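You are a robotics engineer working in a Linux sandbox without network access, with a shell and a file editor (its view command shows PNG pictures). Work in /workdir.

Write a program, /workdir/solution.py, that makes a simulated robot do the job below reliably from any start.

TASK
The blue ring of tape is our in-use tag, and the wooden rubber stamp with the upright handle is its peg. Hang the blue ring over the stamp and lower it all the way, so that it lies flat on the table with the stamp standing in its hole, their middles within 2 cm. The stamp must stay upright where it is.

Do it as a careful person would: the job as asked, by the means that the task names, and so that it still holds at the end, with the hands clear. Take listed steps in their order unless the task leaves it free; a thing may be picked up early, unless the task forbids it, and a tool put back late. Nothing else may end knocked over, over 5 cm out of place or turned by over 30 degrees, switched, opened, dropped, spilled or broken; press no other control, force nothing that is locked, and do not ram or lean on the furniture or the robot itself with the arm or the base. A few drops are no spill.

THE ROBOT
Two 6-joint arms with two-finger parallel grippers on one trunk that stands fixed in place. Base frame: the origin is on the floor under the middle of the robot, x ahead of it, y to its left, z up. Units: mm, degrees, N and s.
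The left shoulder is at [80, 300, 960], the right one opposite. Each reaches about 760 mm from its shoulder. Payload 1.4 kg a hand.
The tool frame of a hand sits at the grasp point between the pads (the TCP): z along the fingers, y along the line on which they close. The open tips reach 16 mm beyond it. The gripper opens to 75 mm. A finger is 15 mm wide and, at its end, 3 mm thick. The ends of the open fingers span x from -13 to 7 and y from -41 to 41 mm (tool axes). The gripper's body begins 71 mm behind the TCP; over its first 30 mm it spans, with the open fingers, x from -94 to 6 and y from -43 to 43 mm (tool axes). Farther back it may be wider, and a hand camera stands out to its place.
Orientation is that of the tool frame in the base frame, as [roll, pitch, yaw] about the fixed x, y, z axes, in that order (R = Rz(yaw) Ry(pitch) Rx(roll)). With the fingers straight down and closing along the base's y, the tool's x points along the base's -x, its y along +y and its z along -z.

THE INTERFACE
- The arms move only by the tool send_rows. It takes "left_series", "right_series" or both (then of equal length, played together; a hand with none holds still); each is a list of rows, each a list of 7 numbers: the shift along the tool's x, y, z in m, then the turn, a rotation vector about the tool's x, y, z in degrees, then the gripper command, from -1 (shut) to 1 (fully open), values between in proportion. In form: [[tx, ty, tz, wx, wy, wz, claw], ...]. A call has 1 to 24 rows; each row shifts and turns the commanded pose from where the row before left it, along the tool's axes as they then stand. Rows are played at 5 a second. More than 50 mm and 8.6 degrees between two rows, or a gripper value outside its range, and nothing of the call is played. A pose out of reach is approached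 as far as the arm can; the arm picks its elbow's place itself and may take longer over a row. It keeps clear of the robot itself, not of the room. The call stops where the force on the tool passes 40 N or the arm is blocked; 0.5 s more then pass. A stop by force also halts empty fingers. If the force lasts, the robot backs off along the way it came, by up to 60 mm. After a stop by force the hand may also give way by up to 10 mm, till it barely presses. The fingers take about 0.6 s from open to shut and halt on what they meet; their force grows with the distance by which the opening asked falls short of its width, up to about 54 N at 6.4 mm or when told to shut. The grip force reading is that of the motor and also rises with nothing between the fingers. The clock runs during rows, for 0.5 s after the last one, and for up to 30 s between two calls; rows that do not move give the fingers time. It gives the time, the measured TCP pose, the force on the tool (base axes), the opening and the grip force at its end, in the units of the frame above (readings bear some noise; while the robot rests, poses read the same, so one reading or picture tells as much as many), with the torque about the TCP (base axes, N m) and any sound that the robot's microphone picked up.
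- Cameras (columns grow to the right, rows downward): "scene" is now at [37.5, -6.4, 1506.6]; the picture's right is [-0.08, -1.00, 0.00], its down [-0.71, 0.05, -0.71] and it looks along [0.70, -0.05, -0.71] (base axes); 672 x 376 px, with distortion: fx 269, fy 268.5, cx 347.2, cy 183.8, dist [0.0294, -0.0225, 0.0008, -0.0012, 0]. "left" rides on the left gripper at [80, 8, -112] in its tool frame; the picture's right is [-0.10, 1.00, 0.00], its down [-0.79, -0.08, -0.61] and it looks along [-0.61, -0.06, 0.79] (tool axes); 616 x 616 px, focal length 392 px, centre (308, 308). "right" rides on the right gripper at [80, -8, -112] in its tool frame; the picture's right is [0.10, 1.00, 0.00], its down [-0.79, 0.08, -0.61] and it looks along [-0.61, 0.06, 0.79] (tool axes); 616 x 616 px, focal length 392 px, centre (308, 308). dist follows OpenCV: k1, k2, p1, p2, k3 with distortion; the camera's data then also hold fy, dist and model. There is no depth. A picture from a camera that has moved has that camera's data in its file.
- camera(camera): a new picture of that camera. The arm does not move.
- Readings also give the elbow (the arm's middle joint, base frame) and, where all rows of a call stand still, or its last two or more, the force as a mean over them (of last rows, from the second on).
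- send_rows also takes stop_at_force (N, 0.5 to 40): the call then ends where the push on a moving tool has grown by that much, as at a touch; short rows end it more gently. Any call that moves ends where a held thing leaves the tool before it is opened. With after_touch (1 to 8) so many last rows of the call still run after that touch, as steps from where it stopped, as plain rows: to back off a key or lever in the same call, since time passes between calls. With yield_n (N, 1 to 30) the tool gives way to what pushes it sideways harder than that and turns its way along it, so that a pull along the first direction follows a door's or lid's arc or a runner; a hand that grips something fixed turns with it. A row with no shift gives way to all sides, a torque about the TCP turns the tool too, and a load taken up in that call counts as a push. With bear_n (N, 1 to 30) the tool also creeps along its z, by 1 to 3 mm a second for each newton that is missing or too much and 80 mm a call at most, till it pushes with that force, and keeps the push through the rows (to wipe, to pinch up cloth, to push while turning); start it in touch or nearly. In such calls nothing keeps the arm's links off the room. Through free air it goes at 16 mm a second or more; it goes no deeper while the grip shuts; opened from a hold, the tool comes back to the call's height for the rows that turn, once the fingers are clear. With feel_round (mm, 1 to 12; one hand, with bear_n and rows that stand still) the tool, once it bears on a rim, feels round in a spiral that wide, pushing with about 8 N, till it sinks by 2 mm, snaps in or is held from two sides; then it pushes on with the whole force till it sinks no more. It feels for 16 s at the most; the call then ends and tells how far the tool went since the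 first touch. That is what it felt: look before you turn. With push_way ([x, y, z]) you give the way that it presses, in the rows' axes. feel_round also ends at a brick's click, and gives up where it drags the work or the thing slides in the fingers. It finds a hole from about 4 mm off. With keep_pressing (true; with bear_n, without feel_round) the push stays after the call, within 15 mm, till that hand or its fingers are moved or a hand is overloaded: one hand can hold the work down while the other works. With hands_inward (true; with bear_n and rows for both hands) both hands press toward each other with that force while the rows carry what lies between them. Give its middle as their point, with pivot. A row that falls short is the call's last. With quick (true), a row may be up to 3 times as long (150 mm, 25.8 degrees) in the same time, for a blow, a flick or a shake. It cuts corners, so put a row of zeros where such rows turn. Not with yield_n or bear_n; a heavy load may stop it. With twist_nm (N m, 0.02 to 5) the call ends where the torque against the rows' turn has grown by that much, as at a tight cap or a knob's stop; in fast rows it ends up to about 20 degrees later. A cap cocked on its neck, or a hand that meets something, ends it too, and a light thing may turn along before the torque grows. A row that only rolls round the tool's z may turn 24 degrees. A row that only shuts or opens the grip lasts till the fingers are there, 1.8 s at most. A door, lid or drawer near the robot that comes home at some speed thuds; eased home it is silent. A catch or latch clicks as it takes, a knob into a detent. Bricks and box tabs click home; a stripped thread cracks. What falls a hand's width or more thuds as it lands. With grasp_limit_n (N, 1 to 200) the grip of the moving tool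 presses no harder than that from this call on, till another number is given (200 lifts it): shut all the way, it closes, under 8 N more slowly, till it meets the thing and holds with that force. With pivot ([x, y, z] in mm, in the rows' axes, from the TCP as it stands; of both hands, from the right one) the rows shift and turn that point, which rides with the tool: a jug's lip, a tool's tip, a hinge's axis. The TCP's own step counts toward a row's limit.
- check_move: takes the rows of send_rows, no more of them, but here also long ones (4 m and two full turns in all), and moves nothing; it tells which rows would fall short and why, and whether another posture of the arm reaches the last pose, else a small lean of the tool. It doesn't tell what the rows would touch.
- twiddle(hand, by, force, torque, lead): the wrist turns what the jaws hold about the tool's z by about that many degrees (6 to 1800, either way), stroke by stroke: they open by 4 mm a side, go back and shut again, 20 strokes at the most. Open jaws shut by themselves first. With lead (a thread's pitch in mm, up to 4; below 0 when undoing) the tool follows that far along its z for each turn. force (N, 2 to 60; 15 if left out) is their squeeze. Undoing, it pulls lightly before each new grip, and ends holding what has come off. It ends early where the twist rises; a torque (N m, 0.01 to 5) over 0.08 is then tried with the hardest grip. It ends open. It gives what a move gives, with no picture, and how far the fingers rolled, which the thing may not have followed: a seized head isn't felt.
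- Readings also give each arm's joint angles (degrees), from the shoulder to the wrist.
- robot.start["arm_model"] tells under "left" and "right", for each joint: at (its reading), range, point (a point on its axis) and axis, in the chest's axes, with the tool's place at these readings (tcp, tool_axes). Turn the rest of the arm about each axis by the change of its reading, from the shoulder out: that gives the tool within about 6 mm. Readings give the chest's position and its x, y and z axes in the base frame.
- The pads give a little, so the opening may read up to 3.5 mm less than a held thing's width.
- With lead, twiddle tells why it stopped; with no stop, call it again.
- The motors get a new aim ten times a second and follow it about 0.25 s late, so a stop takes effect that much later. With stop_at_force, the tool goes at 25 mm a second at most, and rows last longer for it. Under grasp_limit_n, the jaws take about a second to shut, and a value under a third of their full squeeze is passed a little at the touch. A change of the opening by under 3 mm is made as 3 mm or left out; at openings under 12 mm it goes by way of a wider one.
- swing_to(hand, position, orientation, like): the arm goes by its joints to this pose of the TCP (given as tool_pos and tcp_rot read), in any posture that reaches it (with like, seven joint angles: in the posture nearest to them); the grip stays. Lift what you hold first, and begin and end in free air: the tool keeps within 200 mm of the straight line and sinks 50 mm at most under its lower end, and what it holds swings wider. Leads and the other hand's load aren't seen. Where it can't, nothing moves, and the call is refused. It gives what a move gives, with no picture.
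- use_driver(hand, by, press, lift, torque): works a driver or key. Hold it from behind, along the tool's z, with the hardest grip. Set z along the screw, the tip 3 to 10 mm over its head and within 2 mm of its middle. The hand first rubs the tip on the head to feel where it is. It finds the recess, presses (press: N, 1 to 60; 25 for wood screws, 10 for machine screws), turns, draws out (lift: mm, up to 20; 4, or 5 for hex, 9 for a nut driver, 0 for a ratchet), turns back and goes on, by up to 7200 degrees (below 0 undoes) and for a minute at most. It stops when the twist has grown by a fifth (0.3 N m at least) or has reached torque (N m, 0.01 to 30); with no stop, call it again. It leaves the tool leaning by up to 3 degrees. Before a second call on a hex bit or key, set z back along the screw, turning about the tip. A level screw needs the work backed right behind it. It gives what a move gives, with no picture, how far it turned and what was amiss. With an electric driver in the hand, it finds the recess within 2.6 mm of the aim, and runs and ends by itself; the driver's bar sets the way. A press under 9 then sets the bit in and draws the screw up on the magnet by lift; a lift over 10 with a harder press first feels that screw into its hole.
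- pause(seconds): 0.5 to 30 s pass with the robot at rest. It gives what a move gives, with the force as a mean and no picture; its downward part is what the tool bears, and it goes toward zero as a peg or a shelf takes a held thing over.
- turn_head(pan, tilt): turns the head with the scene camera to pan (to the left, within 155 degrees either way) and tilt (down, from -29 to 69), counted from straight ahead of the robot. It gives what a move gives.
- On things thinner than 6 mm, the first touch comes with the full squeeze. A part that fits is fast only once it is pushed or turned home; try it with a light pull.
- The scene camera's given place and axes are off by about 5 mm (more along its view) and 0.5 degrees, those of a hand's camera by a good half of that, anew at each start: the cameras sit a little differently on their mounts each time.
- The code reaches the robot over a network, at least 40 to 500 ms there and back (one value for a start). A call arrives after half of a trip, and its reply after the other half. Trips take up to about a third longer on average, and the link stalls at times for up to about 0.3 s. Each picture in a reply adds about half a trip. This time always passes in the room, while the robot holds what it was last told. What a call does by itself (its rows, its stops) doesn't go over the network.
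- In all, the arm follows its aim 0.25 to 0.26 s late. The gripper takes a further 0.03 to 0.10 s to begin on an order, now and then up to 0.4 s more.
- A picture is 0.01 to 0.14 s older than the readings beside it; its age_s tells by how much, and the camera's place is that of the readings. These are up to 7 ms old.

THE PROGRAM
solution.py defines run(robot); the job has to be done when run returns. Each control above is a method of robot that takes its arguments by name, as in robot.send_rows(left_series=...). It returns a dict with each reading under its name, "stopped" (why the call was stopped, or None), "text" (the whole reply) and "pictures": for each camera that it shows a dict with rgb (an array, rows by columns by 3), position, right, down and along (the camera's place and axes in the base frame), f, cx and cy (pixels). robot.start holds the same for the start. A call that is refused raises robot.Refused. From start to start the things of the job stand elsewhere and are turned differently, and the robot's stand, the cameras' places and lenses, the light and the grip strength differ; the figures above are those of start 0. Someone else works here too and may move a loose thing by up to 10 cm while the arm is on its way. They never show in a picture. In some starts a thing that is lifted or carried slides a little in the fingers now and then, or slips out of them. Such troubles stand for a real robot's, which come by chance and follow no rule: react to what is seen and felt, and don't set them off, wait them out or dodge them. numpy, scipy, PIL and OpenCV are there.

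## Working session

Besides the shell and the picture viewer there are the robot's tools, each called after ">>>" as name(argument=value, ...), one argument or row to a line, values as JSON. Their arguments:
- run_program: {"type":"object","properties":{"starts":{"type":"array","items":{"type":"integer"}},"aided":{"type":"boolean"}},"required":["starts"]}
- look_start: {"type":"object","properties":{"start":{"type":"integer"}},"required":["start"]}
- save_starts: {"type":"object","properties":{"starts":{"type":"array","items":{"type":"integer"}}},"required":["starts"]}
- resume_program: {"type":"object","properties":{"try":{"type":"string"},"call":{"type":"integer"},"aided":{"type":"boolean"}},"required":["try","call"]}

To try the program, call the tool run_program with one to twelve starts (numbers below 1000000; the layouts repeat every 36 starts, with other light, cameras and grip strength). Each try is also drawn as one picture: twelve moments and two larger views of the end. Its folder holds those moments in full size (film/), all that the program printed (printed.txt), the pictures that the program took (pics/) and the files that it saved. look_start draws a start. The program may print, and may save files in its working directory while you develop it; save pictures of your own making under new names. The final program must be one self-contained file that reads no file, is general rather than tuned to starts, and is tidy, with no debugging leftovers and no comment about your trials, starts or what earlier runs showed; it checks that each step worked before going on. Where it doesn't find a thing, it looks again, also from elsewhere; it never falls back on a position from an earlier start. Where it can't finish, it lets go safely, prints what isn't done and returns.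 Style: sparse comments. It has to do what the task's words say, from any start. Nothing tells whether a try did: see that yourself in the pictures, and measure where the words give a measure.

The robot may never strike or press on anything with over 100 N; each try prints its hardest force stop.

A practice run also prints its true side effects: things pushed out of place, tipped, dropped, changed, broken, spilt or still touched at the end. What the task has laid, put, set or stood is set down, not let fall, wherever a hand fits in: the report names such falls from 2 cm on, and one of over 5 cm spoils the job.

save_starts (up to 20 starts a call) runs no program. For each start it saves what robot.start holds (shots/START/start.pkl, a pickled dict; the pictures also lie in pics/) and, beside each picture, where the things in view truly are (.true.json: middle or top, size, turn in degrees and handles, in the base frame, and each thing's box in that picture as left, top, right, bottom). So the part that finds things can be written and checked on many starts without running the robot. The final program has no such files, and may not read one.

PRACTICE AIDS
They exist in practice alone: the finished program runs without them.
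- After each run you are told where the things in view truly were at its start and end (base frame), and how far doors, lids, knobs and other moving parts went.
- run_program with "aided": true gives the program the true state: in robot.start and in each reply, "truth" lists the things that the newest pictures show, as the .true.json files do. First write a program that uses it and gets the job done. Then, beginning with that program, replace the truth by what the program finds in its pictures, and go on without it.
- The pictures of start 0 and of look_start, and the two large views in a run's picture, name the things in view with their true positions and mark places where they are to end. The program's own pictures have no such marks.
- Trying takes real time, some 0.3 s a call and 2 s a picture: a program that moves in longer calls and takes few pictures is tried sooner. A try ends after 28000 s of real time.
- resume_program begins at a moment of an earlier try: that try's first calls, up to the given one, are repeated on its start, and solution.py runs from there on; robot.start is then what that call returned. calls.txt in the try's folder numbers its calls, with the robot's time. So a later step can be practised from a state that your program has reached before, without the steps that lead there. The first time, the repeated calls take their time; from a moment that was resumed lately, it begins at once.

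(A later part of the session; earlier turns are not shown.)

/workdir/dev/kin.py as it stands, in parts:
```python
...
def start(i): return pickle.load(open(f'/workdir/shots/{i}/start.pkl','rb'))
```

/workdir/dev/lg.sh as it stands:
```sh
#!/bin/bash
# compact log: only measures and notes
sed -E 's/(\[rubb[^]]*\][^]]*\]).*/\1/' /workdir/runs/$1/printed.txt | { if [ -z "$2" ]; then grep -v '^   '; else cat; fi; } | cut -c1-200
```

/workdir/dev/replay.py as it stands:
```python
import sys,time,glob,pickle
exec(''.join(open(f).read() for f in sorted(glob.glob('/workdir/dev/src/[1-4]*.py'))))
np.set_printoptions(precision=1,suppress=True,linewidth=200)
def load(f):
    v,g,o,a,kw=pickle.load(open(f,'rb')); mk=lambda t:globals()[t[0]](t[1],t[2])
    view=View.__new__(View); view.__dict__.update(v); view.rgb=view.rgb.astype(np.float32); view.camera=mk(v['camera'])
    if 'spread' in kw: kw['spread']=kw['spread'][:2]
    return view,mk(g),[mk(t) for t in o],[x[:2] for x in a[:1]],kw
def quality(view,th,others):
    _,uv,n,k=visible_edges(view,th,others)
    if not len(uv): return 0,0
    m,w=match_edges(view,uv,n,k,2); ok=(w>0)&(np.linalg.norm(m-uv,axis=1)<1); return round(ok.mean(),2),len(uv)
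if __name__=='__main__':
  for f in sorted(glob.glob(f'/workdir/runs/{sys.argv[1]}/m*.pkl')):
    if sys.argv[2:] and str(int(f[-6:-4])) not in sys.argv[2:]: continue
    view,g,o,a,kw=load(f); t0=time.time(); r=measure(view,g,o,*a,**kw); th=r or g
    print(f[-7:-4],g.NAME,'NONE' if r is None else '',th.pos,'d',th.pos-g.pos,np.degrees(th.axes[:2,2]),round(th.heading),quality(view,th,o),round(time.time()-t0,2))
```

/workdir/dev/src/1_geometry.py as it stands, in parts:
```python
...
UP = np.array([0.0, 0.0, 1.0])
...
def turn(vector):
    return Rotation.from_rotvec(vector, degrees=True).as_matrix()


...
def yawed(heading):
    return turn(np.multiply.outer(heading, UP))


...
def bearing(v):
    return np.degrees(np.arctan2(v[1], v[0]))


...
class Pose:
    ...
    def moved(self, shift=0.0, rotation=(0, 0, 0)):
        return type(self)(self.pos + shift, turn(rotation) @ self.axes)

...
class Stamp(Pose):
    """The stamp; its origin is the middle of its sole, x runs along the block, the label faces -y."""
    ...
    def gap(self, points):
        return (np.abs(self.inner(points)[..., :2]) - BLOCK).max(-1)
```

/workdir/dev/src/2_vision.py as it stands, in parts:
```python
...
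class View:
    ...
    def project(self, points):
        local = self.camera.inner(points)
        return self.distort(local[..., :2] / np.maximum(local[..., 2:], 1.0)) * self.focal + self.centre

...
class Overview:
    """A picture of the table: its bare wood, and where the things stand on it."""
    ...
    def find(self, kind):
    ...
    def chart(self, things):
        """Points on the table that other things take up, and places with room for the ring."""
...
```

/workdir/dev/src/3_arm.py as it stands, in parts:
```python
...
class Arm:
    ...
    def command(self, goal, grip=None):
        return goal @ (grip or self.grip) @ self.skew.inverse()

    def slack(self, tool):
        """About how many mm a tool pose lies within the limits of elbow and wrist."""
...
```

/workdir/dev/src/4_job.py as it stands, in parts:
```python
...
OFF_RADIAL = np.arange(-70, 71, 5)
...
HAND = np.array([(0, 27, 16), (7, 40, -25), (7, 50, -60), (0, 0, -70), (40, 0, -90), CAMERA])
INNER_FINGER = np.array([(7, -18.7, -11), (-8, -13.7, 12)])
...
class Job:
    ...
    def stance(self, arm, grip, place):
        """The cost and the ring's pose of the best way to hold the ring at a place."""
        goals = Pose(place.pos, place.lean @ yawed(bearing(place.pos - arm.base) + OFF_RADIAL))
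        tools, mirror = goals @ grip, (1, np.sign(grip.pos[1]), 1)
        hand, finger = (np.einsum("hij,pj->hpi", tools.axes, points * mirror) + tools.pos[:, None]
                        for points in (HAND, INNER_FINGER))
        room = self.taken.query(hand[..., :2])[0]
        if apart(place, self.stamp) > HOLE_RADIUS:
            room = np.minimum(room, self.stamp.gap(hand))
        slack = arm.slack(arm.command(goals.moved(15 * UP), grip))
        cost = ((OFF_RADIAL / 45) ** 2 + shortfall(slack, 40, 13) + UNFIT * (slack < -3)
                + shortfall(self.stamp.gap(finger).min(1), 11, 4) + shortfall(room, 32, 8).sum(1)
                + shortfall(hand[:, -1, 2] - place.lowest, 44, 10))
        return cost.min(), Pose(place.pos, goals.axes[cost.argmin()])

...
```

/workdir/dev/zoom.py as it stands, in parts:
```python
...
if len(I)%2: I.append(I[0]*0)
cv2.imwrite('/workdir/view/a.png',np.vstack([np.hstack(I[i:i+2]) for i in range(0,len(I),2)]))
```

>>> run_program(
  starts=[6,7,25,32],
  aided=true,
)

```text
start 6: the program ran to its end; ended at 174 s after 108 calls; force stops 0; side effects: none; picture: runs/011_start6/film.png
truly, at the start (base frame, mm): masking tape middle [649.0, -82.0, 912.0], turned 113.0 degrees; work table top [970.0, 350.0, 900.0], turned -90.0 degrees; rubber stamp middle [616.0, 70.0, 939.0], turned -90.0 degrees; masking tape middle [750.0, 260.0, 912.0], turned -90.0 degrees
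truly, at the end (base frame, mm): masking tape middle [619.0, 69.0, 912.0], turned 148.0 degrees; work table top [970.0, 350.0, 900.0], turned -90.0 degrees; rubber stamp middle [618.0, 73.0, 939.0], turned -91.0 degrees
2.0, 0.0] 
 M20 blue ring  [611.7  71.  912.8] d[-0.3 -0.2  0.1] tilt [-0.2  0.1] h-22 q0.92/190 0.0s [mask [615.0, 68.0, 925.0] t0] [rubb [616.0, 70.0, 939.0] t0 y-90.0] [mask [750.0, 260.0, 912.0] t0]
    147.4 l n1 at [612.3  70.4 911.4] h-22 t0.4 bias [ 4.4 -1.   4.6] [-0.  -1.2  0.3] sl39 o17.8 F [2.5, -0.8, 0.3] 
    148.7 l n2 at [613.   70.4 907.3] h-22 t0.5 bias [ 4.  -0.2 -0.1] [ 0.2 -0.8  0.3] sl41 o17.8 F [-7.5, 4.6, -2.2] 
    150.0 l n2 at [614.7  70.8 901.6] h-22 t0.7 bias [ 2.3  0.3 -4.4] [ 0.6 -0.2  0.2] sl42 o17.8 F [-7.5, 3.2, -0.1] 
 M21 blue ring  [614.8  69.6 901.6] d[ 0.1 -1.2 -0. ] tilt [-0.8  0.4] h-22 q0.94/187 0.0s [mask [617.0, 66.0, 915.0] t1] [rubb [616.0, 70.0, 939.0] t0 y-90.0] [mask [750.0, 260.0, 912.0] t0]
>> let_go 150.0
    152.5 l n4 at [614.4  68.8 901.5] h-22 t0.9 bias [ 2.7  1.1 -4.3] [ 0.6 -0.2  0.3] sl42 o25.8 F [-3.9, 1.3, 0.2] 
    153.7 l n1 at [615.1  68.5 908.8] h-22 t1.0 bias [ 2.   1.4 -1.6] [ 0.6 -0.1  0.3] sl39 o25.8 F [-7.6, 4.0, -1.4] 
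    154.9 l n2 at [614.8  68.9 918.1] h-22 t0.8 bias [1.7 1.4 1.8] [ 0.6 -0.2  0.3] sl34 o25.8 F [-5.6, 2.0, -2.8] 
    156.3 l n2 at [614.4  68.5 931.2] h-22 t0.8 bias [1.7 1.8 2.1] [ 0.6 -0.3  0.3] sl30 o25.8 F [-7.3, 4.2, -3.0] 
    157.7 l n3 at [599.5  57.8 945.5] h-22 t0.6 bias [ 0.3 -0.3 12.7] [-0.4 -1.1  0.5] sl27 o25.8 F [-6.2, 4.9, -3.9] 
    158.8 l n1 at [598.7  55.8 956.6] h-22 t0.7 bias [-0.2 -0.5 12.2] [-0.7 -1.1  0.8] sl27 o25.8 F [-4.4, 3.4, -3.3] 
<< hang skews [array([-1.4, -0.2,  1.4]), array([ 1.7,  2.2, -1.7])]
>> examine 158.8
    160.4 l n3 at [ 597.5   55.7 1040.3] h-22 t4.8 bias [ 0.9 -0.4 -4.1] [0.5 0.1 0.5] sl3 o25.8 F [-10.1, 5.9, -4.9] 
    162.5 l n6 at [ 504.6  113.5 1020.8] h-22 t0.4 bias [-0.7  2.1  3.2] [-0.3 -0.3 -0.1] sl85 o46.8 F [7.5, -3.1, 4.5] 
 M22 blue ring  [622.2  79.8 898.1] d[ 7.5 10.2 -3.4] tilt [-0.1  0.1] h-22 q0.95/302 0.0s [mask [619.0, 69.0, 912.0] t0] [rubb [618.0, 73.0, 939.0] t0 y-91.0] [mask [750.0, 260.0, 912.0] t0]
    164.3 l n1 at [ 508.7  125.3 1019.7] h-21 t0.6 bias [0.2 1.  4.3] [-0.1 -0.6  0.2] sl85 o46.8 F [3.0, -1.7, 0.6] 
 M23 stamp  [621.3  83.5 897.8] d[0.5 0.5 0.3] tilt [-0.2  0.1] h-88 q0.99/155 0.6s [mask [619.0, 69.0, 912.0] t0] [rubb [618.0, 73.0, 939.0] t0 y-91.0] [mask [750.0, 260.0, 912.0] t0]
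<< examine done True apart 3.7 dz 0.1
    173.4 l n30 at [ 233.3  597.6 1022.6] h60 t0.1 bias [-3.4 -3.   1.4] [0.  0.1 0.2] sl177 o46.8 F [0.0, -0.5, -1.6] 
Done: the blue ring lies flat round the stamp.

start 7: the program ran to its end; ended at 133 s after 88 calls; force stops 0; side effects: none; picture: runs/011_start7/film.png
truly, at the start (base frame, mm): masking tape middle [601.0, -73.0, 912.0], turned -10.0 degrees; work table top [820.0, 300.0, 900.0], turned -90.0 degrees; rubber stamp middle [611.0, 49.0, 939.0], turned -90.0 degrees; masking tape middle [600.0, 210.0, 912.0], turned -90.0 degrees
truly, at the end (base frame, mm): masking tape middle [613.0, 46.0, 912.0], turned -1.0 degrees; work table top [820.0, 300.0, 900.0], turned -90.0 degrees; rubber stamp middle [611.0, 49.0, 939.0], turned -90.0 degrees
4.7 -1.7  2.4] [-0.5 -1.4 -0.1] sl45 o18.5 F [-0.2, 0.8, 1.1] 
 M19 blue ring  [607.3  48.4 911.9] d[-0.  -0.4 -0.1] tilt [0.1 0.1] h-64 q0.97/205 0.0s [mask [610.0, 47.0, 923.0] t0] [rubb [611.0, 49.0, 939.0] t0 y-90.0] [mask [600.0, 210.0, 912.0] t0] [foam [995.0, 28.0, 903.0] t0]
    110.3 l n1 at [605.5  48.6 904.2] h-64 t0.3 bias [ 6.4 -1.8  5.6] [-0.6 -1.7 -0.1] sl47 o18.5 F [1.7, -0.2, 1.2] 
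    111.3 l n1 at [607.6  49.8 905. ] h-64 t0.2 bias [ 5.7 -2.9  3.5] [-0.4 -1.7 -0.3] sl47 o18.5 F [3.4, -1.8, 0.5] 
    112.5 l n2 at [610.4  46.7 902.7] h-64 t1.1 bias [ 2.2 -0.7 -0.8] [ 0.1 -0.6 -0.3] sl50 o18.5 F [4.4, -1.0, 2.8] 
 M20 blue ring  [610.8  46.6 902.7] d[ 0.4 -0.1  0. ] tilt [-1.1  0.5] h-64 q0.99/203 0.0s [mask [613.0, 46.0, 914.0] t1] [rubb [611.0, 49.0, 939.0] t0 y-90.0] [mask [600.0, 210.0, 912.0] t0] [foam [995.0, 28.0, 903.0] t0]
>> let_go 112.5
    114.7 l n4 at [610.6  46.3 902.6] h-64 t1.2 bias [ 2.4 -0.4 -0.6] [ 0.  -0.6 -0.3] sl50 o26.4 F [-2.2, 0.0, -0.1] 
    115.6 l n1 at [610.9  46.8 909.1] h-64 t1.0 bias [ 2.1 -1.   2.9] [ 0.  -0.7 -0.2] sl46 o26.4 F [-5.2, 2.3, -0.7] 
    116.8 l n2 at [611.4  45.9 919.1] h-65 t1.3 bias [ 1.3 -0.6  6.3] [-0.  -0.7  0. ] sl42 o26.4 F [3.4, -0.6, -1.1] 
    117.9 l n2 at [609.   46.6 925.8] h-64 t0.7 bias [ 2.9 -0.9 13.1] [-0.2 -1.2  0.1] sl37 o26.4 F [-8.1, 3.0, -3.3] 
    119.1 l n2 at [593.3  46.7 959.2] h-65 t2.1 bias [-2.1  0.3  4.5] [0.5 0.  0.4] sl44 o26.4 F [7.0, -1.7, 1.6] 
<< hang skews [array([-2.4,  0.9,  2.4]), array([-0.7,  3.9,  0.9])]
>> examine 119.1
    120.5 l n3 at [ 590.    47.7 1029.3] h-65 t2.3 bias [ 1.1 -0.7 -0.8] [0.7 0.2 0.4] sl10 o26.4 F [-10.3, 4.9, -5.5] 
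    122.6 l n7 at [ 502.6   97.5 1018.4] h-25 t0.8 bias [-0.8 -0.8  5.6] [-0.1 -0.8  0.4] sl85 o47.5 F [2.1, -1.3, 0.9] 
 M21 blue ring  [615.   49.6 897.4] d[ 4.2  3.  -5.4] tilt [ 0.8 -0.4] h-64 q0.98/304 0.0s [mask [613.0, 46.0, 912.0] t0] [rubb [611.0, 49.0, 939.0] t0 y-90.0] [mask [600.0, 210.0, 912.0] t0]
    124.0 l n1 at [ 502.6   99.2 1021.4] h-25 t0.4 bias [2.3 1.3 2.6] [ 0.3 -0.2  0.6] sl80 o47.5 F [-3.0, 1.3, -2.8] 
 M22 stamp  [615.9  53.7 898.9] d[ 1.5  2.3 -0.2] tilt [-0.3  0.1] h-88 q0.98/151 0.6s [mask [613.0, 46.0, 912.0] t0] [rubb [611.0, 49.0, 939.0] t0 y-90.0] [mask [600.0, 210.0, 912.0] t0]
<< examine done True apart 5.3 dz 0.4
    132.8 l n31 at [ 233.1  595.9 1025. ] h60 t0.1 bias [-3.2 -1.6 -1. ] [ 0.1 -0.1  0. ] sl177 o47.5 F [2.0, 3.5, 2.8] 
Done: the blue ring lies flat round the stamp.

start 25: the program ran to its end; ended at 111 s after 65 calls; force stops 0; side effects: none; picture: runs/011_start25/film.png
truly, at the start (base frame, mm): masking tape middle [594.0, -118.0, 912.0], turned -116.0 degrees; work table top [870.0, 250.0, 900.0], turned -90.0 degrees; rubber stamp middle [630.0, 0.0, 939.0], turned -90.0 degrees; masking tape middle [650.0, 160.0, 912.0], turned -90.0 degrees
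truly, at the end (base frame, mm): masking tape middle [632.0, 3.0, 912.0], turned -74.0 degrees; work table top [870.0, 250.0, 900.0], turned -90.0 degrees; rubber stamp middle [630.0, 0.0, 939.0], turned -90.0 degrees
l16 o18.3 F [-5.0, -2.5, -3.4] 
 M14 blue ring  [631.8   2.3 914.3] d[ 0.3 -0.2  0.9] tilt [-0.1 -0. ] h63 q0.93/114 0.0s [mask [629.0, 1.0, 926.0] t0] [rubb [630.0, 0.0, 939.0] t0 y-90.0] [mask [650.0, 160.0, 912.0] t0]
     82.7 r n1 at [631.    2.  907.7] h63 t0.3 bias [ 3.6  4.  12.3] [ 0.8 -2.   0.3] sl18 o18.3 F [3.1, 1.2, -0.6] 
     83.9 r n1 at [631.5   2.1 907.6] h63 t0.2 bias [4.1 4.3 8.3] [ 0.9 -2.2  0.3] sl19 o18.3 F [-6.5, -2.1, -1.9] 
     85.3 r n2 at [636.    4.  902.3] h63 t1.2 bias [0.2 2.8 4.1] [ 0.3 -1.2  0.4] sl23 o18.3 F [8.1, 2.5, 2.1] 
 M15 blue ring  [635.7   4.6 902.1] d[-0.3  0.7 -0.3] tilt [-1.1 -0.6] h63 q0.98/115 0.0s [mask [632.0, 3.0, 914.0] t1] [rubb [630.0, 0.0, 939.0] t0 y-90.0] [mask [650.0, 160.0, 912.0] t0]
>> let_go 85.3
     88.3 r n4 at [637.2   5.4 903. ] h63 t1.6 bias [-1.2  2.1  3.2] [ 0.1 -0.9  0.3] sl23 o26.4 F [3.8, 2.4, 1.3] 
     89.5 r n1 at [636.1   5.2 908.3] h63 t1.4 bias [-0.2  2.3  7.9] [ 0.3 -1.1  0.2] sl19 o26.4 F [-4.6, -2.5, -2.3] 
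     90.9 r n2 at [639.7   7.  933.7] h63 t3.0 bias [-2.7  0.7 -2.9] [-0.4  0.2  0.2] sl14 o26.4 F [-4.4, -1.7, -2.4] 
     92.1 r n1 at [636.8   4.7 935.4] h63 t1.6 bias [-2.3  1.4 -5.3] [-0.4  0.2  0.2] sl11 o26.4 F [-10.7, -6.0, -3.0] 
     93.5 r n2 at [614.8   3.5 943.6] h63 t0.1 bias [-1.5  1.5 10.9] [ 0.3 -1.1 -0.1] sl20 o26.4 F [4.4, 1.6, 0.1] 
     94.9 r n1 at [614.7   2.5 960.9] h63 t1.8 bias [-0.7  2.7  9.9] [ 0.4 -0.9  0. ] sl19 o26.4 F [13.9, 5.1, 3.3] 
<< hang skews [array([0., 0., 0.]), array([-1. ,  0.4,  1. ])]
>> examine 94.9
     96.5 r n3 at [ 614.5    2.4 1035.4] h63 t6.5 bias [-0.4  2.8 -1.5] [-0.1  0.2 -0. ] sl4 o26.4 F [-8.7, -4.8, -5.3] 
     99.0 r n7 at [ 533.2  -52.  1019.9] h28 t0.3 bias [-3.6  0.5  4.1] [ 0.3  0.1 -0.2] sl48 o47.4 F [8.1, 4.4, 4.6] 
 M16 blue ring  [631.8   5.1 898.6] d[-3.9  0.4 -3.4] tilt [ 0.3 -0.1] h63 q0.97/305 0.0s [mask [632.0, 3.0, 912.0] t0] [rubb [630.0, 0.0, 939.0] t0 y-90.0] [mask [650.0, 160.0, 912.0] t0]
    101.0 r n1 at [ 526.1  -55.3 1018.6] h28 t0.7 bias [-1.8  1.1  5.4] [ 0.5 -0.5  0. ] sl52 o47.4 F [-0.9, 0.2, 0.8] 
 M17 stamp  [631.3   2.  898.9] d[ 1.  -0.  -0.4] tilt [-0.1 -0.1] h-89 q0.98/149 0.6s [mask [632.0, 3.0, 912.0] t0] [rubb [630.0, 0.0, 939.0] t0 y-90.0] [mask [650.0, 160.0, 912.0] t0]
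<< examine done True apart 3.1 dz 0.2
    111.1 r n33 at [ 232.1 -598.1 1026.3] h-60 t0.4 bias [-2.   3.6 -2.3] [ 0.3  0.2 -0.1] sl178 o47.4 F [2.7, -1.7, 2.0] 
Done: the blue ring lies flat round the stamp.

start 32: the program ran to its end; ended at 101 s after 69 calls; force stops 0; side effects: none; picture: runs/011_start32/film.png
truly, at the start (base frame, mm): masking tape middle [577.0, -60.0, 912.0], turned 3.0 degrees; work table top [870.0, 350.0, 900.0], turned -90.0 degrees; rubber stamp middle [640.0, 132.0, 939.0], turned -90.0 degrees; masking tape middle [650.0, 260.0, 912.0], turned -90.0 degrees
truly, at the end (base frame, mm): masking tape middle [641.0, 131.0, 912.0], turned -13.0 degrees; work table top [870.0, 350.0, 900.0], turned -90.0 degrees; rubber stamp middle [640.0, 132.0, 939.0], turned -90.0 degrees
.9] [-0.3 -1.5 -0.4] sl44 o17.8 F [1.8, -0.8, 0.8] 
     77.7 l n2 at [639.  123.3 915.5] h-62 t0.2 bias [ 4.4 -1.3  6.3] [-0.5 -1.5 -0.4] sl48 o17.8 F [2.6, -1.1, -0.5] 
 M16 blue ring  [639.  123.1 915.4] d[-0.  -0.1 -0.1] tilt [ 0.  -0.2] h-62 q0.94/122 0.0s [mask [638.0, 131.0, 920.0] t0] [rubb [640.0, 132.0, 939.0] t0 y-90.0] [mask [650.0, 260.0, 912.0] t0] [foam [1045.0, 78.0, 903.0] t0]
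     79.2 l n1 at [640.3 123.4 913. ] h-62 t0.1 bias [ 3.4 -1.8  3.5] [-0.5 -1.4 -0.5] sl50 o17.8 F [3.1, -0.4, 0.6] 
     80.5 l n2 at [641.6 122.9 907.7] h-62 t0.5 bias [ 1.5 -1.9  0.6] [-0.4 -0.8 -0.5] sl53 o17.8 F [2.5, -1.0, 1.5] 
 M17 blue ring  [641.9 122.9 908.1] d[0.3 0.1 0.4] tilt [-0.6  0.1] h-62 q0.99/123 0.0s [mask [641.0, 131.0, 913.0] t1] [rubb [640.0, 132.0, 939.0] t0 y-90.0] [mask [650.0, 260.0, 912.0] t0] [foam [1045.0, 78.0, 903.0] t0]
>> let_go 80.5
     82.5 l n4 at [642.  122.9 908.3] h-62 t0.8 bias [ 1.4 -1.9  0.4] [-0.3 -0.7 -0.3] sl53 o25.8 F [0.7, -0.3, 0.3] 
     83.5 l n1 at [641.5 122.5 912. ] h-62 t0.6 bias [ 1.8 -1.5  6.7] [-0.4 -0.8 -0.3] sl49 o25.8 F [-3.1, 0.7, -2.4] 
     84.8 l n2 at [642.6 122.3 926.9] h-62 t0.9 bias [ 1.2 -0.9  8.2] [-0.3 -0.7 -0.3] sl43 o25.8 F [-4.8, 0.6, -3.1] 
     85.9 l n2 at [643.2 123.  940.4] h-62 t1.1 bias [-0.1 -0.9  6.1] [-0.2 -0.4 -0.3] sl39 o25.8 F [-0.9, 0.5, -2.0] 
     87.1 l n2 at [626.5 124.4 968.1] h-62 t1.8 bias [-4.4 -1.9  2.9] [-0.1  0.2 -0.1] sl46 o25.8 F [9.8, -1.2, 2.5] 
<< hang skews [array([ 1.4,  1.5, -1.7]), array([0., 0., 0.])]
>> examine 87.1
     88.3 l n2 at [ 621.7  126.  1032.9] h-62 t2.6 bias [ 0.4 -3.5 -5.9] [ 0.1  1.  -0.2] sl17 o25.8 F [-13.3, 2.0, -6.3] 
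     90.7 l n8 at [ 529.6  159.5 1019.8] h-17 t0.6 bias [-2.5 -1.6  4.2] [-0.2 -0.6  0.1] sl87 o46.8 F [6.9, -1.4, 3.7] 
 M18 blue ring  [644.8 118.9 912. ] d[ 3.  -4.   3.9] tilt [-0.5  2.7] h-62 q1.00/298 0.0s [mask [641.0, 131.0, 912.0] t0] [rubb [640.0, 132.0, 939.0] t0 y-90.0] [mask [650.0, 260.0, 912.0] t0]
     92.2 l n1 at [ 528.6  159.2 1019.7] h-17 t1.1 bias [-0.9  0.9  4.3] [-1.  -0.6 -0.1] sl92 o46.8 F [3.0, -1.5, 0.4] 
 M19 stamp  [643.3 128.6 909.4] d[ 0.6  3.  -0.1] tilt [-0.1  0.2] h-89 q0.96/157 0.6s [mask [641.0, 131.0, 912.0] t0] [rubb [640.0, 132.0, 939.0] t0 y-90.0] [mask [650.0, 260.0, 912.0] t0]
<< examine done True apart 3.4 dz -0.2
    100.5 l n28 at [ 233.2  595.7 1026.1] h60 t0.2 bias [-3.2 -1.2 -2.1] [-0.  -0.2 -0. ] sl189 o46.8 F [0.8, 0.8, -1.0] 
Done: the blue ring lies flat round the stamp.
```

```bash
cd /workdir/dev; ./lg.sh 011_start6 | cut -c1-180; ./lg.sh 011_start6 all | sed -n '/M18/,/let_go/p' | cut -c1-150;  ./lg.sh 011_start6 all | sed -n '/set_down/,/survey/p' | cut -c1-150
```

```text
>> survey 0
<< survey [640.6 -67.3 900. ] [608.4  84.  900. ] -80 [mask [649.0, -82.0, 912.0] t0] [rubb [616.0, 70.0, 939.0] t0 y-90.0]
>> plan 13.5
<< plan right [  0. -46.  22.] [  0. -48.   0.] relay
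>> examine 13.5
 M1 blue ring  [651.2 -69.5 911.1] d[10.5 -2.2 11.1] tilt [-1.2 -2.9] h-1 q0.99/324 0.2s [mask [649.0, -82.0, 912.0] t0] [rubb [616.0, 70.0, 939.0] t0 y-90.0]
 M2 stamp  [613.3  76.2 908.1] d[-2.5  1.6  1.6] tilt [-0.1 -0.3] h-89 q0.99/253 0.8s [mask [649.0, -82.0, 912.0] t0] [rubb [616.0, 70.0, 939.0] t0 y-90.0]
<< examine done False apart 156.8 dz -1.6
>> plan 28.1
<< plan right [  0. -46.  22.] [  0. -48.   0.] relay
>> pick 28.1
 M3 blue ring  [649.3 -80.8 910. ] d[ 1.2 -4.1  3.6] tilt [-0.  -0.1] h-1 q0.99/279 0.0s [mask [649.0, -82.0, 912.0] t0] [rubb [616.0, 70.0, 939.0] t0 y-90.0]
 M4 blue ring  [649.1 -81.  909. ] d[-0.2 -0.  -0.9] tilt [0. 0.] h-1 q0.99/156 0.0s [mask [649.0, -82.0, 912.0] t0] [rubb [616.0, 70.0, 939.0] t0 y-90.0]
 M5 blue ring  [652.6 -79.4 935.4] d[4.2 2.4 0.6] tilt [-0.1 -0.1] h-1 q0.92/157 0.0s [mask [652.0, -80.0, 938.0] t0] [rubb [616.0, 70.0, 939.0] t0 y-90.0]
<< pick right grip [ -4.4 -47.6  23. ] [ -0.  -47.9   0. ] skew [ 1.7  2.2 -1.7]
>> set_down 48.0
 M6 blue ring  [595.5 -54.5 951.6] d[ 0.3 -0.   0.2] tilt [-0.7 -0.2] h25 q0.90/156 0.0s [mask [597.0, -58.0, 954.0] t1] [rubb [616.0, 70.0, 939.0] t0 y-90.0]
>> let_go 69.6
>> survey 76.5
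<< survey [592.3 -41.  900. ] [608.4  84.  900. ] -80 [mask [600.0, -56.0, 912.0] t0] [rubb [616.0, 70.0, 939.0] t0 y-90.0]
>> plan 86.6
<< plan left [  0. -46.  22.] [  0. -48.   0.] 
>> examine 86.6
 M7 blue ring  [601.8 -51.5 897.9] d[  9.5 -10.4  -2.1] tilt [1.2 1.7] h0 q0.99/325 0.0s [mask [600.0, -56.0, 912.0] t0] [rubb [616.0, 70.0, 939.0] t0 y-90.0]
 M8 stamp  [619.3  80.2 897.9] d[-1.7  2.1 -0.2] tilt [-0.  -0.2] h-87 q0.98/247 0.8s [mask [600.0, -56.0, 912.0] t0] [rubb [616.0, 70.0, 939.0] t0 y-90.0]
<< examine done False apart 127.9 dz 0.2
>> plan 101.5
<< plan left [  0. -46.  22.] [  0. -48.   0.] 
>> pick 101.5
 M9 blue ring  [600.  -51.  899.4] d[-5.  -4.1  1.3] tilt [0.3 0.2] h0 q0.99/281 0.0s [mask [600.0, -56.0, 912.0] t0] [rubb [616.0, 70.0, 939.0] t0 y-90.0]
 M10 blue ring  [598.5 -52.6 900.6] d[-1.8 -1.8  1.1] tilt [-0.1 -0. ] h0 q0.99/153 0.0s [mask [600.0, -56.0, 912.0] t0] [rubb [616.0, 70.0, 939.0] t0 y-90.0]
 M11 blue ring  [600.  -49.1 934.3] d[1.7 3.4 1.3] tilt [-1.  -0.3] h0 q0.96/136 0.0s [mask [601.0, -53.0, 947.0] t1] [rubb [616.0, 70.0, 939.0] t0 y-90.0]
<< pick left grip [  1.4 -48.7  21.7] [ -1.2 -47.8   0.5] skew [-1.6 -0.   1.7]
>> hang 121.8
 M12 blue ring  [ 599.3   86.6 1006.9] d[ 1.2  0.  -0.2] tilt [-2.7  0.6] h-20 q0.98/211 0.8s [mask [600.0, 81.0, 1019.0] t3] [rubb [616.0, 70.0, 939.0] t0 y-90.0]
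 M13 stamp  [615.2  77.3 900.4] d[-4.1 -2.9  2.5] tilt [ 0.  -0.1] h-87 q1.00/116 0.0s [mask [600.0, 81.0, 1019.0] t3] [rubb [616.0, 70.0, 939.0] t0 y-90.0]
 M14 blue ring  [615.5  76.2 972.6] d[ 0.3 -0.3 -0.1] tilt [-0.   0.2] h-22 q0.96/210 0.0s [mask [617.0, 71.0, 985.0] t0] [rubb [616.0, 70.0, 939.0] t0 y-90.0]
 M15 stamp  [614.6  75.1 899.8] d[-0.6 -1.9 -0.6] tilt [-0. -0.] h-87 q0.99/146 0.0s [mask [617.0, 71.0, 985.0] t0] [rubb [616.0, 70.0, 939.0] t0 y-90.0]
 M16 blue ring  [614.1  74.3 944.6] d[ 0.3 -0.1 -0.3] tilt [ 0.6 -0.2] h-22 q0.95/185 0.0s [mask [617.0, 71.0, 956.0] t1] [rubb [616.0, 70.0, 939.0] t0 y-90.0]
 M17 stamp  [613.9  72.6 900.7] d[-0.6 -2.5  0.9] tilt [-0.1  0.1] h-87 q0.95/150 0.0s [mask [617.0, 71.0, 956.0] t1] [rubb [616.0, 70.0, 939.0] t0 y-90.0]
 M18 blue ring  [612.7  72.  929.4] d[-0.5  0.4 -0.2] tilt [ 0. -0.] h-22 q0.96/182 0.0s [mask [616.0, 69.0, 941.0] t0] [rubb [616.0, 70.0, 939.0] t0 y-90.0]
 M19 stamp  [613.4  73.  900.6] d[-0.4  0.2 -0.1] tilt [ 0.2 -0.3] h-87 q0.96/80 0.0s [mask [616.0, 69.0, 941.0] t0] [rubb [616.0, 70.0, 939.0] t0 y-90.0]
 M20 blue ring  [611.7  71.  912.8] d[-0.3 -0.2  0.1] tilt [-0.2  0.1] h-22 q0.92/190 0.0s [mask [615.0, 68.0, 925.0] t0] [rubb [616.0, 70.0, 939.0] t0 y-90.0]
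 M21 blue ring  [614.8  69.6 901.6] d[ 0.1 -1.2 -0. ] tilt [-0.8  0.4] h-22 q0.94/187 0.0s [mask [617.0, 66.0, 915.0] t1] [rubb [616.0, 70.0, 939.0] t0 y-90.0]
>> let_go 150.0
<< hang skews [array([-1.4, -0.2,  1.4]), array([ 1.7,  2.2, -1.7])]
>> examine 158.8
 M22 blue ring  [622.2  79.8 898.1] d[ 7.5 10.2 -3.4] tilt [-0.1  0.1] h-22 q0.95/302 0.0s [mask [619.0, 69.0, 912.0] t0] [rubb [618.0, 73.0, 939.0] t0 y-91.0]
 M23 stamp  [621.3  83.5 897.8] d[0.5 0.5 0.3] tilt [-0.2  0.1] h-88 q0.99/155 0.6s [mask [619.0, 69.0, 912.0] t0] [rubb [618.0, 73.0, 939.0] t0 y-91.0]
<< examine done True apart 3.7 dz 0.1
Done: the blue ring lies flat round the stamp.
 M18 blue ring  [612.7  72.  929.4] d[-0.5  0.4 -0.2] tilt [ 0. -0.] h-22 q0.96/182 0.0s [mask [616.0, 69.0, 941.0] t0] [rubb [616.0, 70.0, 939.0] t0 
 M19 stamp  [613.4  73.  900.6] d[-0.4  0.2 -0.1] tilt [ 0.2 -0.3] h-87 q0.96/80 0.0s [mask [616.0, 69.0, 941.0] t0] [rubb [616.0, 70.0, 939.0] t0 y-9
    142.9 l n1 at [613.   72.6 923.9] h-22 t0.3 bias [ 4.2 -2.7 15.7] [-0.6 -2.1  0.3] sl34 o17.8 F [-4.8, 3.8, -4.3] 
    144.4 l n2 at [613.8  70.7 924.1] h-22 t0.7 bias [ 3.4 -1.8  9.2] [-0.2 -1.7  0.3] sl35 o17.8 F [4.8, -1.8, -0.2] 
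    145.7 l n2 at [611.9  71.2 912.7] h-22 t0.2 bias [ 4.6 -1.7  8.3] [-0.2 -1.4  0.2] sl38 o17.8 F [5.4, -2.0, 0.0] 
 M20 blue ring  [611.7  71.  912.8] d[-0.3 -0.2  0.1] tilt [-0.2  0.1] h-22 q0.92/190 0.0s [mask [615.0, 68.0, 925.0] t0] [rubb [616.0, 70.0, 939.0] t
    147.4 l n1 at [612.3  70.4 911.4] h-22 t0.4 bias [ 4.4 -1.   4.6] [-0.  -1.2  0.3] sl39 o17.8 F [2.5, -0.8, 0.3] 
    148.7 l n2 at [613.   70.4 907.3] h-22 t0.5 bias [ 4.  -0.2 -0.1] [ 0.2 -0.8  0.3] sl41 o17.8 F [-7.5, 4.6, -2.2] 
    150.0 l n2 at [614.7  70.8 901.6] h-22 t0.7 bias [ 2.3  0.3 -4.4] [ 0.6 -0.2  0.2] sl42 o17.8 F [-7.5, 3.2, -0.1] 
 M21 blue ring  [614.8  69.6 901.6] d[ 0.1 -1.2 -0. ] tilt [-0.8  0.4] h-22 q0.94/187 0.0s [mask [617.0, 66.0, 915.0] t1] [rubb [616.0, 70.0, 939.0] t
>> let_go 150.0
>> set_down 48.0
     50.5 r n3 at [ 655.9  -78.3 1032.5] h11 t4.0 bias [ 3.  -0.4 -4.4] [ 0.1  0.2 -0.2] sl4 o18.0 F [-6.8, -1.3, -4.2] 
     52.4 r n5 at [594.3 -59.4 996.2] h24 t3.2 bias [ 3.7  4.  19.5] [ 1.  -2.8  0.7] sl24 o18.0 F [11.0, 3.9, 2.9] 
     53.7 r n2 at [ 595.7  -55.  1022.6] h25 t0.5 bias [ 3.  4. 17.] [ 1.  -2.3  0.3] sl22 o17.8 F [-9.1, -3.6, -7.0] 
     55.0 r n2 at [595.2 -55.  996. ] h25 t0.1 bias [ 3.2  4.  18.7] [ 1.1 -2.7  0.1] sl36 o17.8 F [10.5, 2.6, 3.1] 
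     56.3 r n2 at [593.8 -54.7 974.1] h25 t0.2 bias [ 4.6  3.7 17.5] [ 1.1 -2.6 -0.1] sl49 o17.8 F [9.0, 2.8, 1.2] 
     57.6 r n2 at [595.1 -54.4 951.4] h25 t0.6 bias [ 4.5  3.1 14.2] [ 0.9 -2.  -0.3] sl60 o17.8 F [1.5, -0.2, -0.3] 
 M6 blue ring  [595.5 -54.5 951.6] d[ 0.3 -0.   0.2] tilt [-0.7 -0.2] h25 q0.90/156 0.0s [mask [597.0, -58.0, 954.0] t1] [rubb [616.0, 70.0, 939.0] t0
     59.4 r n1 at [594.4 -54.6 944.4] h25 t0.5 bias [ 5.5  3.2 14.1] [ 0.9 -2.1 -0.4] sl63 o17.8 F [7.7, 1.5, 0.4] 
     60.5 r n1 at [596.2 -54.2 941.7] h25 t0.8 bias [4.7 2.8 9.3] [ 0.8 -1.8 -0.2] sl66 o17.8 F [3.4, -0.2, 0.7] 
     61.8 r n2 at [595.8 -54.6 934.4] h25 t0.8 bias [4.2 2.7 4.6] [ 0.6 -1.5  0. ] sl70 o17.8 F [2.8, 0.1, 0.1] 
     63.1 r n2 at [595.7 -55.2 925.2] h25 t1.1 bias [3.8 3.1 1.8] [ 0.4 -0.7  0.2] sl73 o17.8 F [-0.2, 0.0, -0.4] 
     64.4 r n2 at [595.5 -55.1 918.6] h25 t0.8 bias [ 3.5  3.4 -1.8] [ 0.4 -0.3  0.1] sl73 o17.8 F [1.1, 0.5, 1.6] 
     65.7 r n2 at [594.7 -54.3 909.1] h25 t0.1 bias [ 3.9  2.9 -3.2] [ 0.5 -0.4 -0. ] sl75 o17.8 F [-2.5, -1.0, 0.9] 
     67.0 r n2 at [599.8 -52.9 909.8] h25 t1.4 bias [ -0.8   0.8 -12.5] [-0.1  0.9 -0.1] sl78 o17.8 F [4.3, 1.7, 4.8] 
     68.5 r n3 at [603.7 -49.7 910.1] h25 t3.2 bias [ -9.5  -4.5 -29.5] [-1.6  3.6 -0.5] sl82 o18.0 F [-1.6, -1.3, 5.9] 
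     69.6 r n1 at [599.8 -52.1 910. ] h25 t1.8 bias [ -5.6  -2.  -11.7] [-1.1  2.3 -0.4] sl76 o18.0 F [-6.8, -1.3, -1.9] 
>> let_go 69.6
     71.3 r n4 at [595.8 -52.4 907.1] h25 t0.8 bias [-1.6 -1.8 -8.8] [-0.8  1.3 -0.4] sl76 o26.0 F [-4.3, -0.7, 0.6] 
     72.4 r n1 at [591.6 -54.2 908.7] h25 t1.0 bias [ 2.5  0.  -0.4] [-0.4 -0.1 -0.5] sl73 o26.0 F [-5.2, -1.1, -1.7] 
     73.7 r n2 at [595.3 -53.4 920.3] h25 t0.5 bias [3.  1.  6.3] [ 0.1 -0.9 -0.3] sl68 o26.0 F [-3.2, -1.9, -2.4] 
     75.0 r n2 at [596.6 -52.6 930.3] h25 t0.5 bias [ 2.2  1.2 13. ] [ 0.3 -1.2 -0.3] sl64 o26.0 F [-2.6, -1.1, -2.7] 
     76.5 r n3 at [595.4 -71.6 956. ] h25 t0.6 bias [ 1.9 -0.5 12.2] [ 0.2 -1.2  0.1] sl60 o26.0 F [-2.1, -0.2, -2.5] 
>> survey 76.5
```

View /workdir/runs/011_start6/film.png

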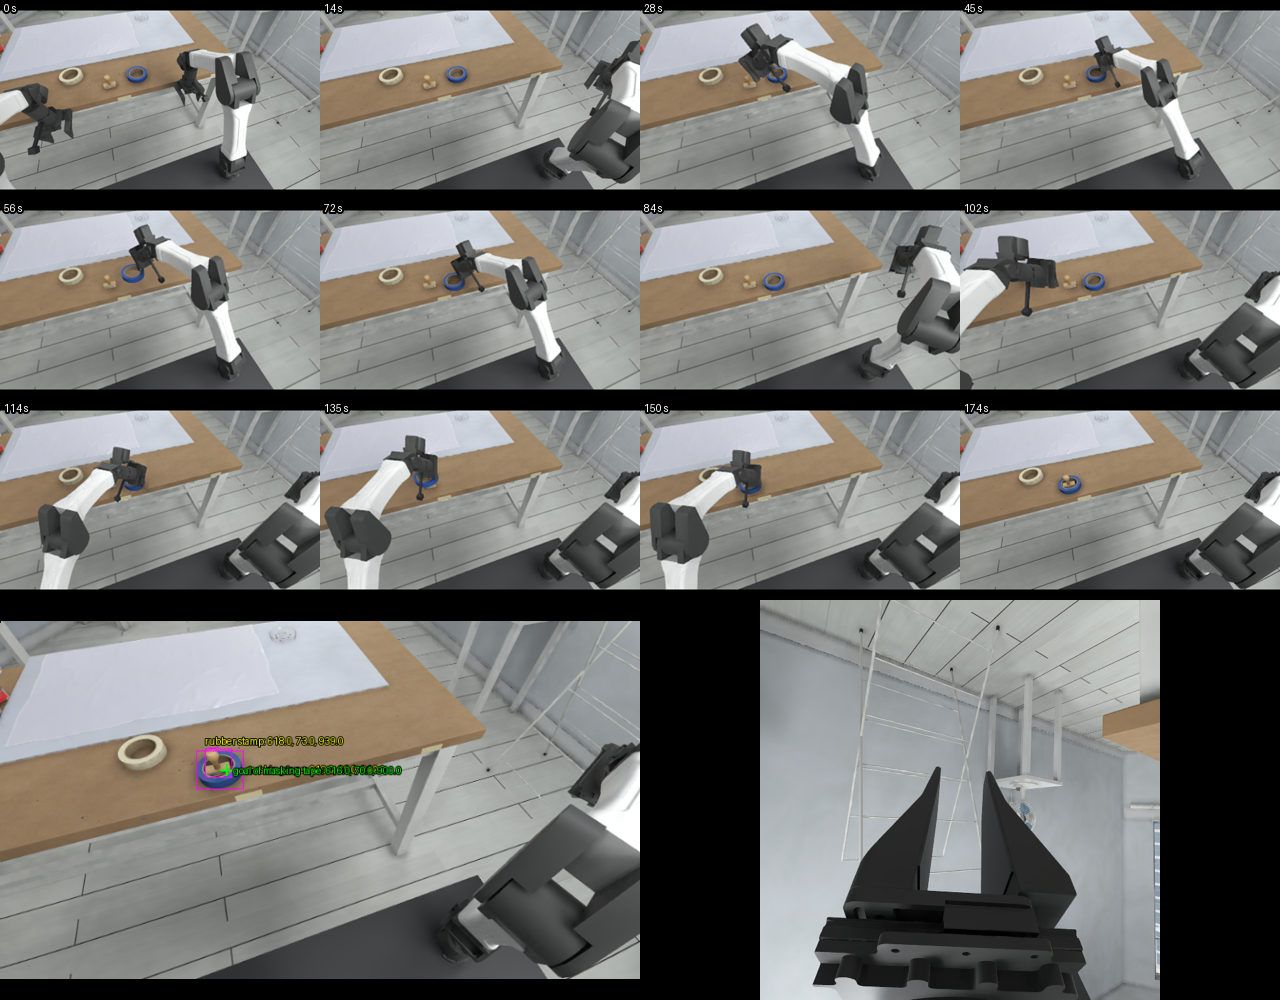

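```bash
cd /workdir/dev; ls ../runs/011_start6/pics | head -40; cat > t_cost.py <<'EOF'
from replay import *
import json,kin
def pic(f):
    d=json.load(open(f[:-4]+'.json')); d['rgb']=cv2.imread(f)[...,::-1]; return d
if __name__=='__main__':
  f=sorted(glob.glob(f'/workdir/runs/{sys.argv[1]}/pics/*scene.png')); print(f)
  I=[]
  for ff in f[-3:]:
    o=Overview(View(pic(ff))); T=[t for t in (o.find(Ring),o.find(Stamp)) if t]; taken,roomy=o.chart(T); v=o.view
    im=v.rgb.astype(np.uint8)[...,::-1].copy(); im[o.wood==0]//=2
    im=cv2.resize(im,None,fx=2,fy=2)
    for P,c in((taken,(0,0,255)),(roomy,(0,255,0))):
        for u in (v.project(P)*2+.5).round().astype(int): cv2.circle(im,tuple(u),1,c,-1)
    I.append(im[:500])
  cv2.imwrite('/workdir/view/a.png',np.vstack(I))
EOF
python3 t_cost.py 011_start6
```

```text
000_left.json
000_left.png
000_right.json
000_right.png
000_scene.json
000_scene.png
007_scene.json
007_scene.png
011_right.json
011_right.png
014_right.json
014_right.png
020_right.json
020_right.png
027_right.json
027_right.png
033_right.json
033_right.png
042_right.json
042_right.png
065_scene.json
065_scene.png
069_left.json
069_left.png
072_left.json
072_left.png
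078_left.json
078_left.png
084_left.json
084_left.png
090_left.json
090_left.png
095_left.json
095_left.png
099_left.json
099_left.png
104_left.json
104_left.png
108_left.json
108_left.png
['/workdir/runs/011_start6/pics/000_scene.png', '/workdir/runs/011_start6/pics/007_scene.png', '/workdir/runs/011_start6/pics/065_scene.png']
```

View /workdir/view/a.png

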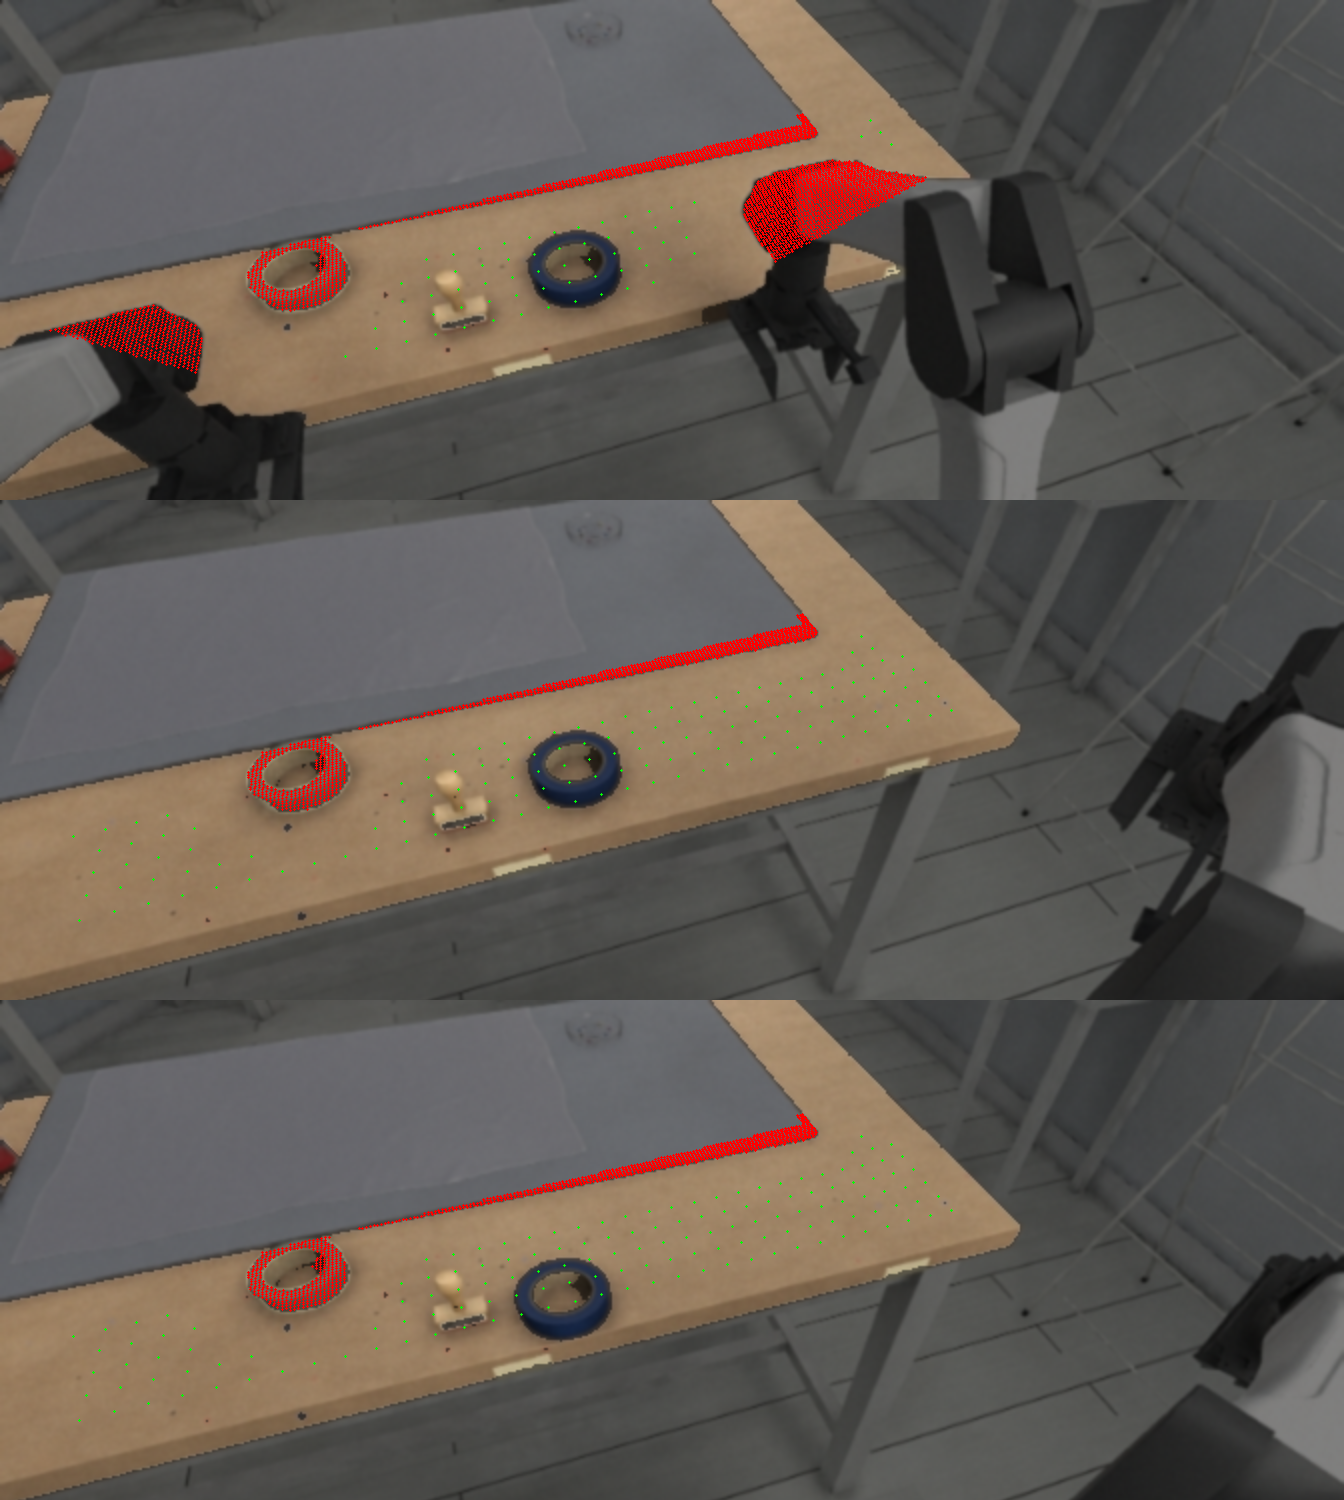

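```bash
cd /workdir/dev; cat > t_c2.py <<'EOF'
from t_cost import *
class R: pass
rb=R(); rb.start=kin.start(6); j=Job(rb); arm=j.arms[0]
o=Overview(View(pic('/workdir/runs/011_start6/pics/065_scene.png'))); T=[o.find(Ring),o.find(Stamp)]; taken,_=o.chart(T); j.taken=cKDTree(taken[:,:2])
j.stamp=place=Stamp((619.3,80.2,897.9),yawed(-87)); arm.skew=Pose(np.zeros(3),turn((-1.6,0,1.7)))
grip=Pose((1.4,-48.7,21.7),turn((-1.2,-47.8,.5))@np.diag([-1.,1,-1]))
goals = Pose(place.pos, place.lean @ yawed(bearing(place.pos - arm.base) + OFF_RADIAL))
tools, mirror = goals @ grip, (1, np.sign(grip.pos[1]), 1)
hand, finger = (np.einsum("hij,pj->hpi", tools.axes, points * mirror) + tools.pos[:, None] for points in (HAND, INNER_FINGER))
print(bearing(place.pos - arm.base) + OFF_RADIAL); print(j.taken.query(hand[..., :2])[0].min(1)); print(arm.slack(arm.command(goals.moved(15 * UP), grip))); print(j.stamp.gap(finger).min(1))
c,g=j.stance(arm,grip,place); print(c,g.heading); print(taken[taken[:,0]<640])
EOF
python3 t_c2.py
```

```text
[-91.5 -86.5 -81.5 -76.5 -71.5 -66.5 -61.5 -56.5 -51.5 -46.5 -41.5 -36.5 -31.5 -26.5 -21.5 -16.5 -11.5  -6.5  -1.5   3.5   8.5  13.5  18.5  23.5  28.5  33.5  38.5  43.5  48.5]
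[125.  137.5 149.9 162.1 174.1 185.8 196.7 205.  213.1 219.9 224.3 228.2 231.7 232.7 226.2 219.5 212.8 206.1 199.4 192.8 186.3 180.1 174.  168.2 162.8 157.7 153.  148.8 145. ]
[-23.7  -9.9   3.   14.7  25.1  33.9  41.3  47.1  51.5  54.5  56.1  56.4  55.5  53.3  50.   45.6  40.2  33.7  26.4  18.1   8.9  -1.  -11.8 -23.3 -35.5 -48.3 -61.8 -75.7 -90. ]
[14.1 15.2 16.  16.6 14.7 12.4 10.   7.3  4.5  3.7  5.   6.   6.8  7.2  7.4  5.9  3.7  1.3 -1.2 -0.9 -0.1  0.5  0.9  1.1  1.   0.6  0.  -0.8 -1.5]
1.2123696676194893 -21.459777182921023
[]
```

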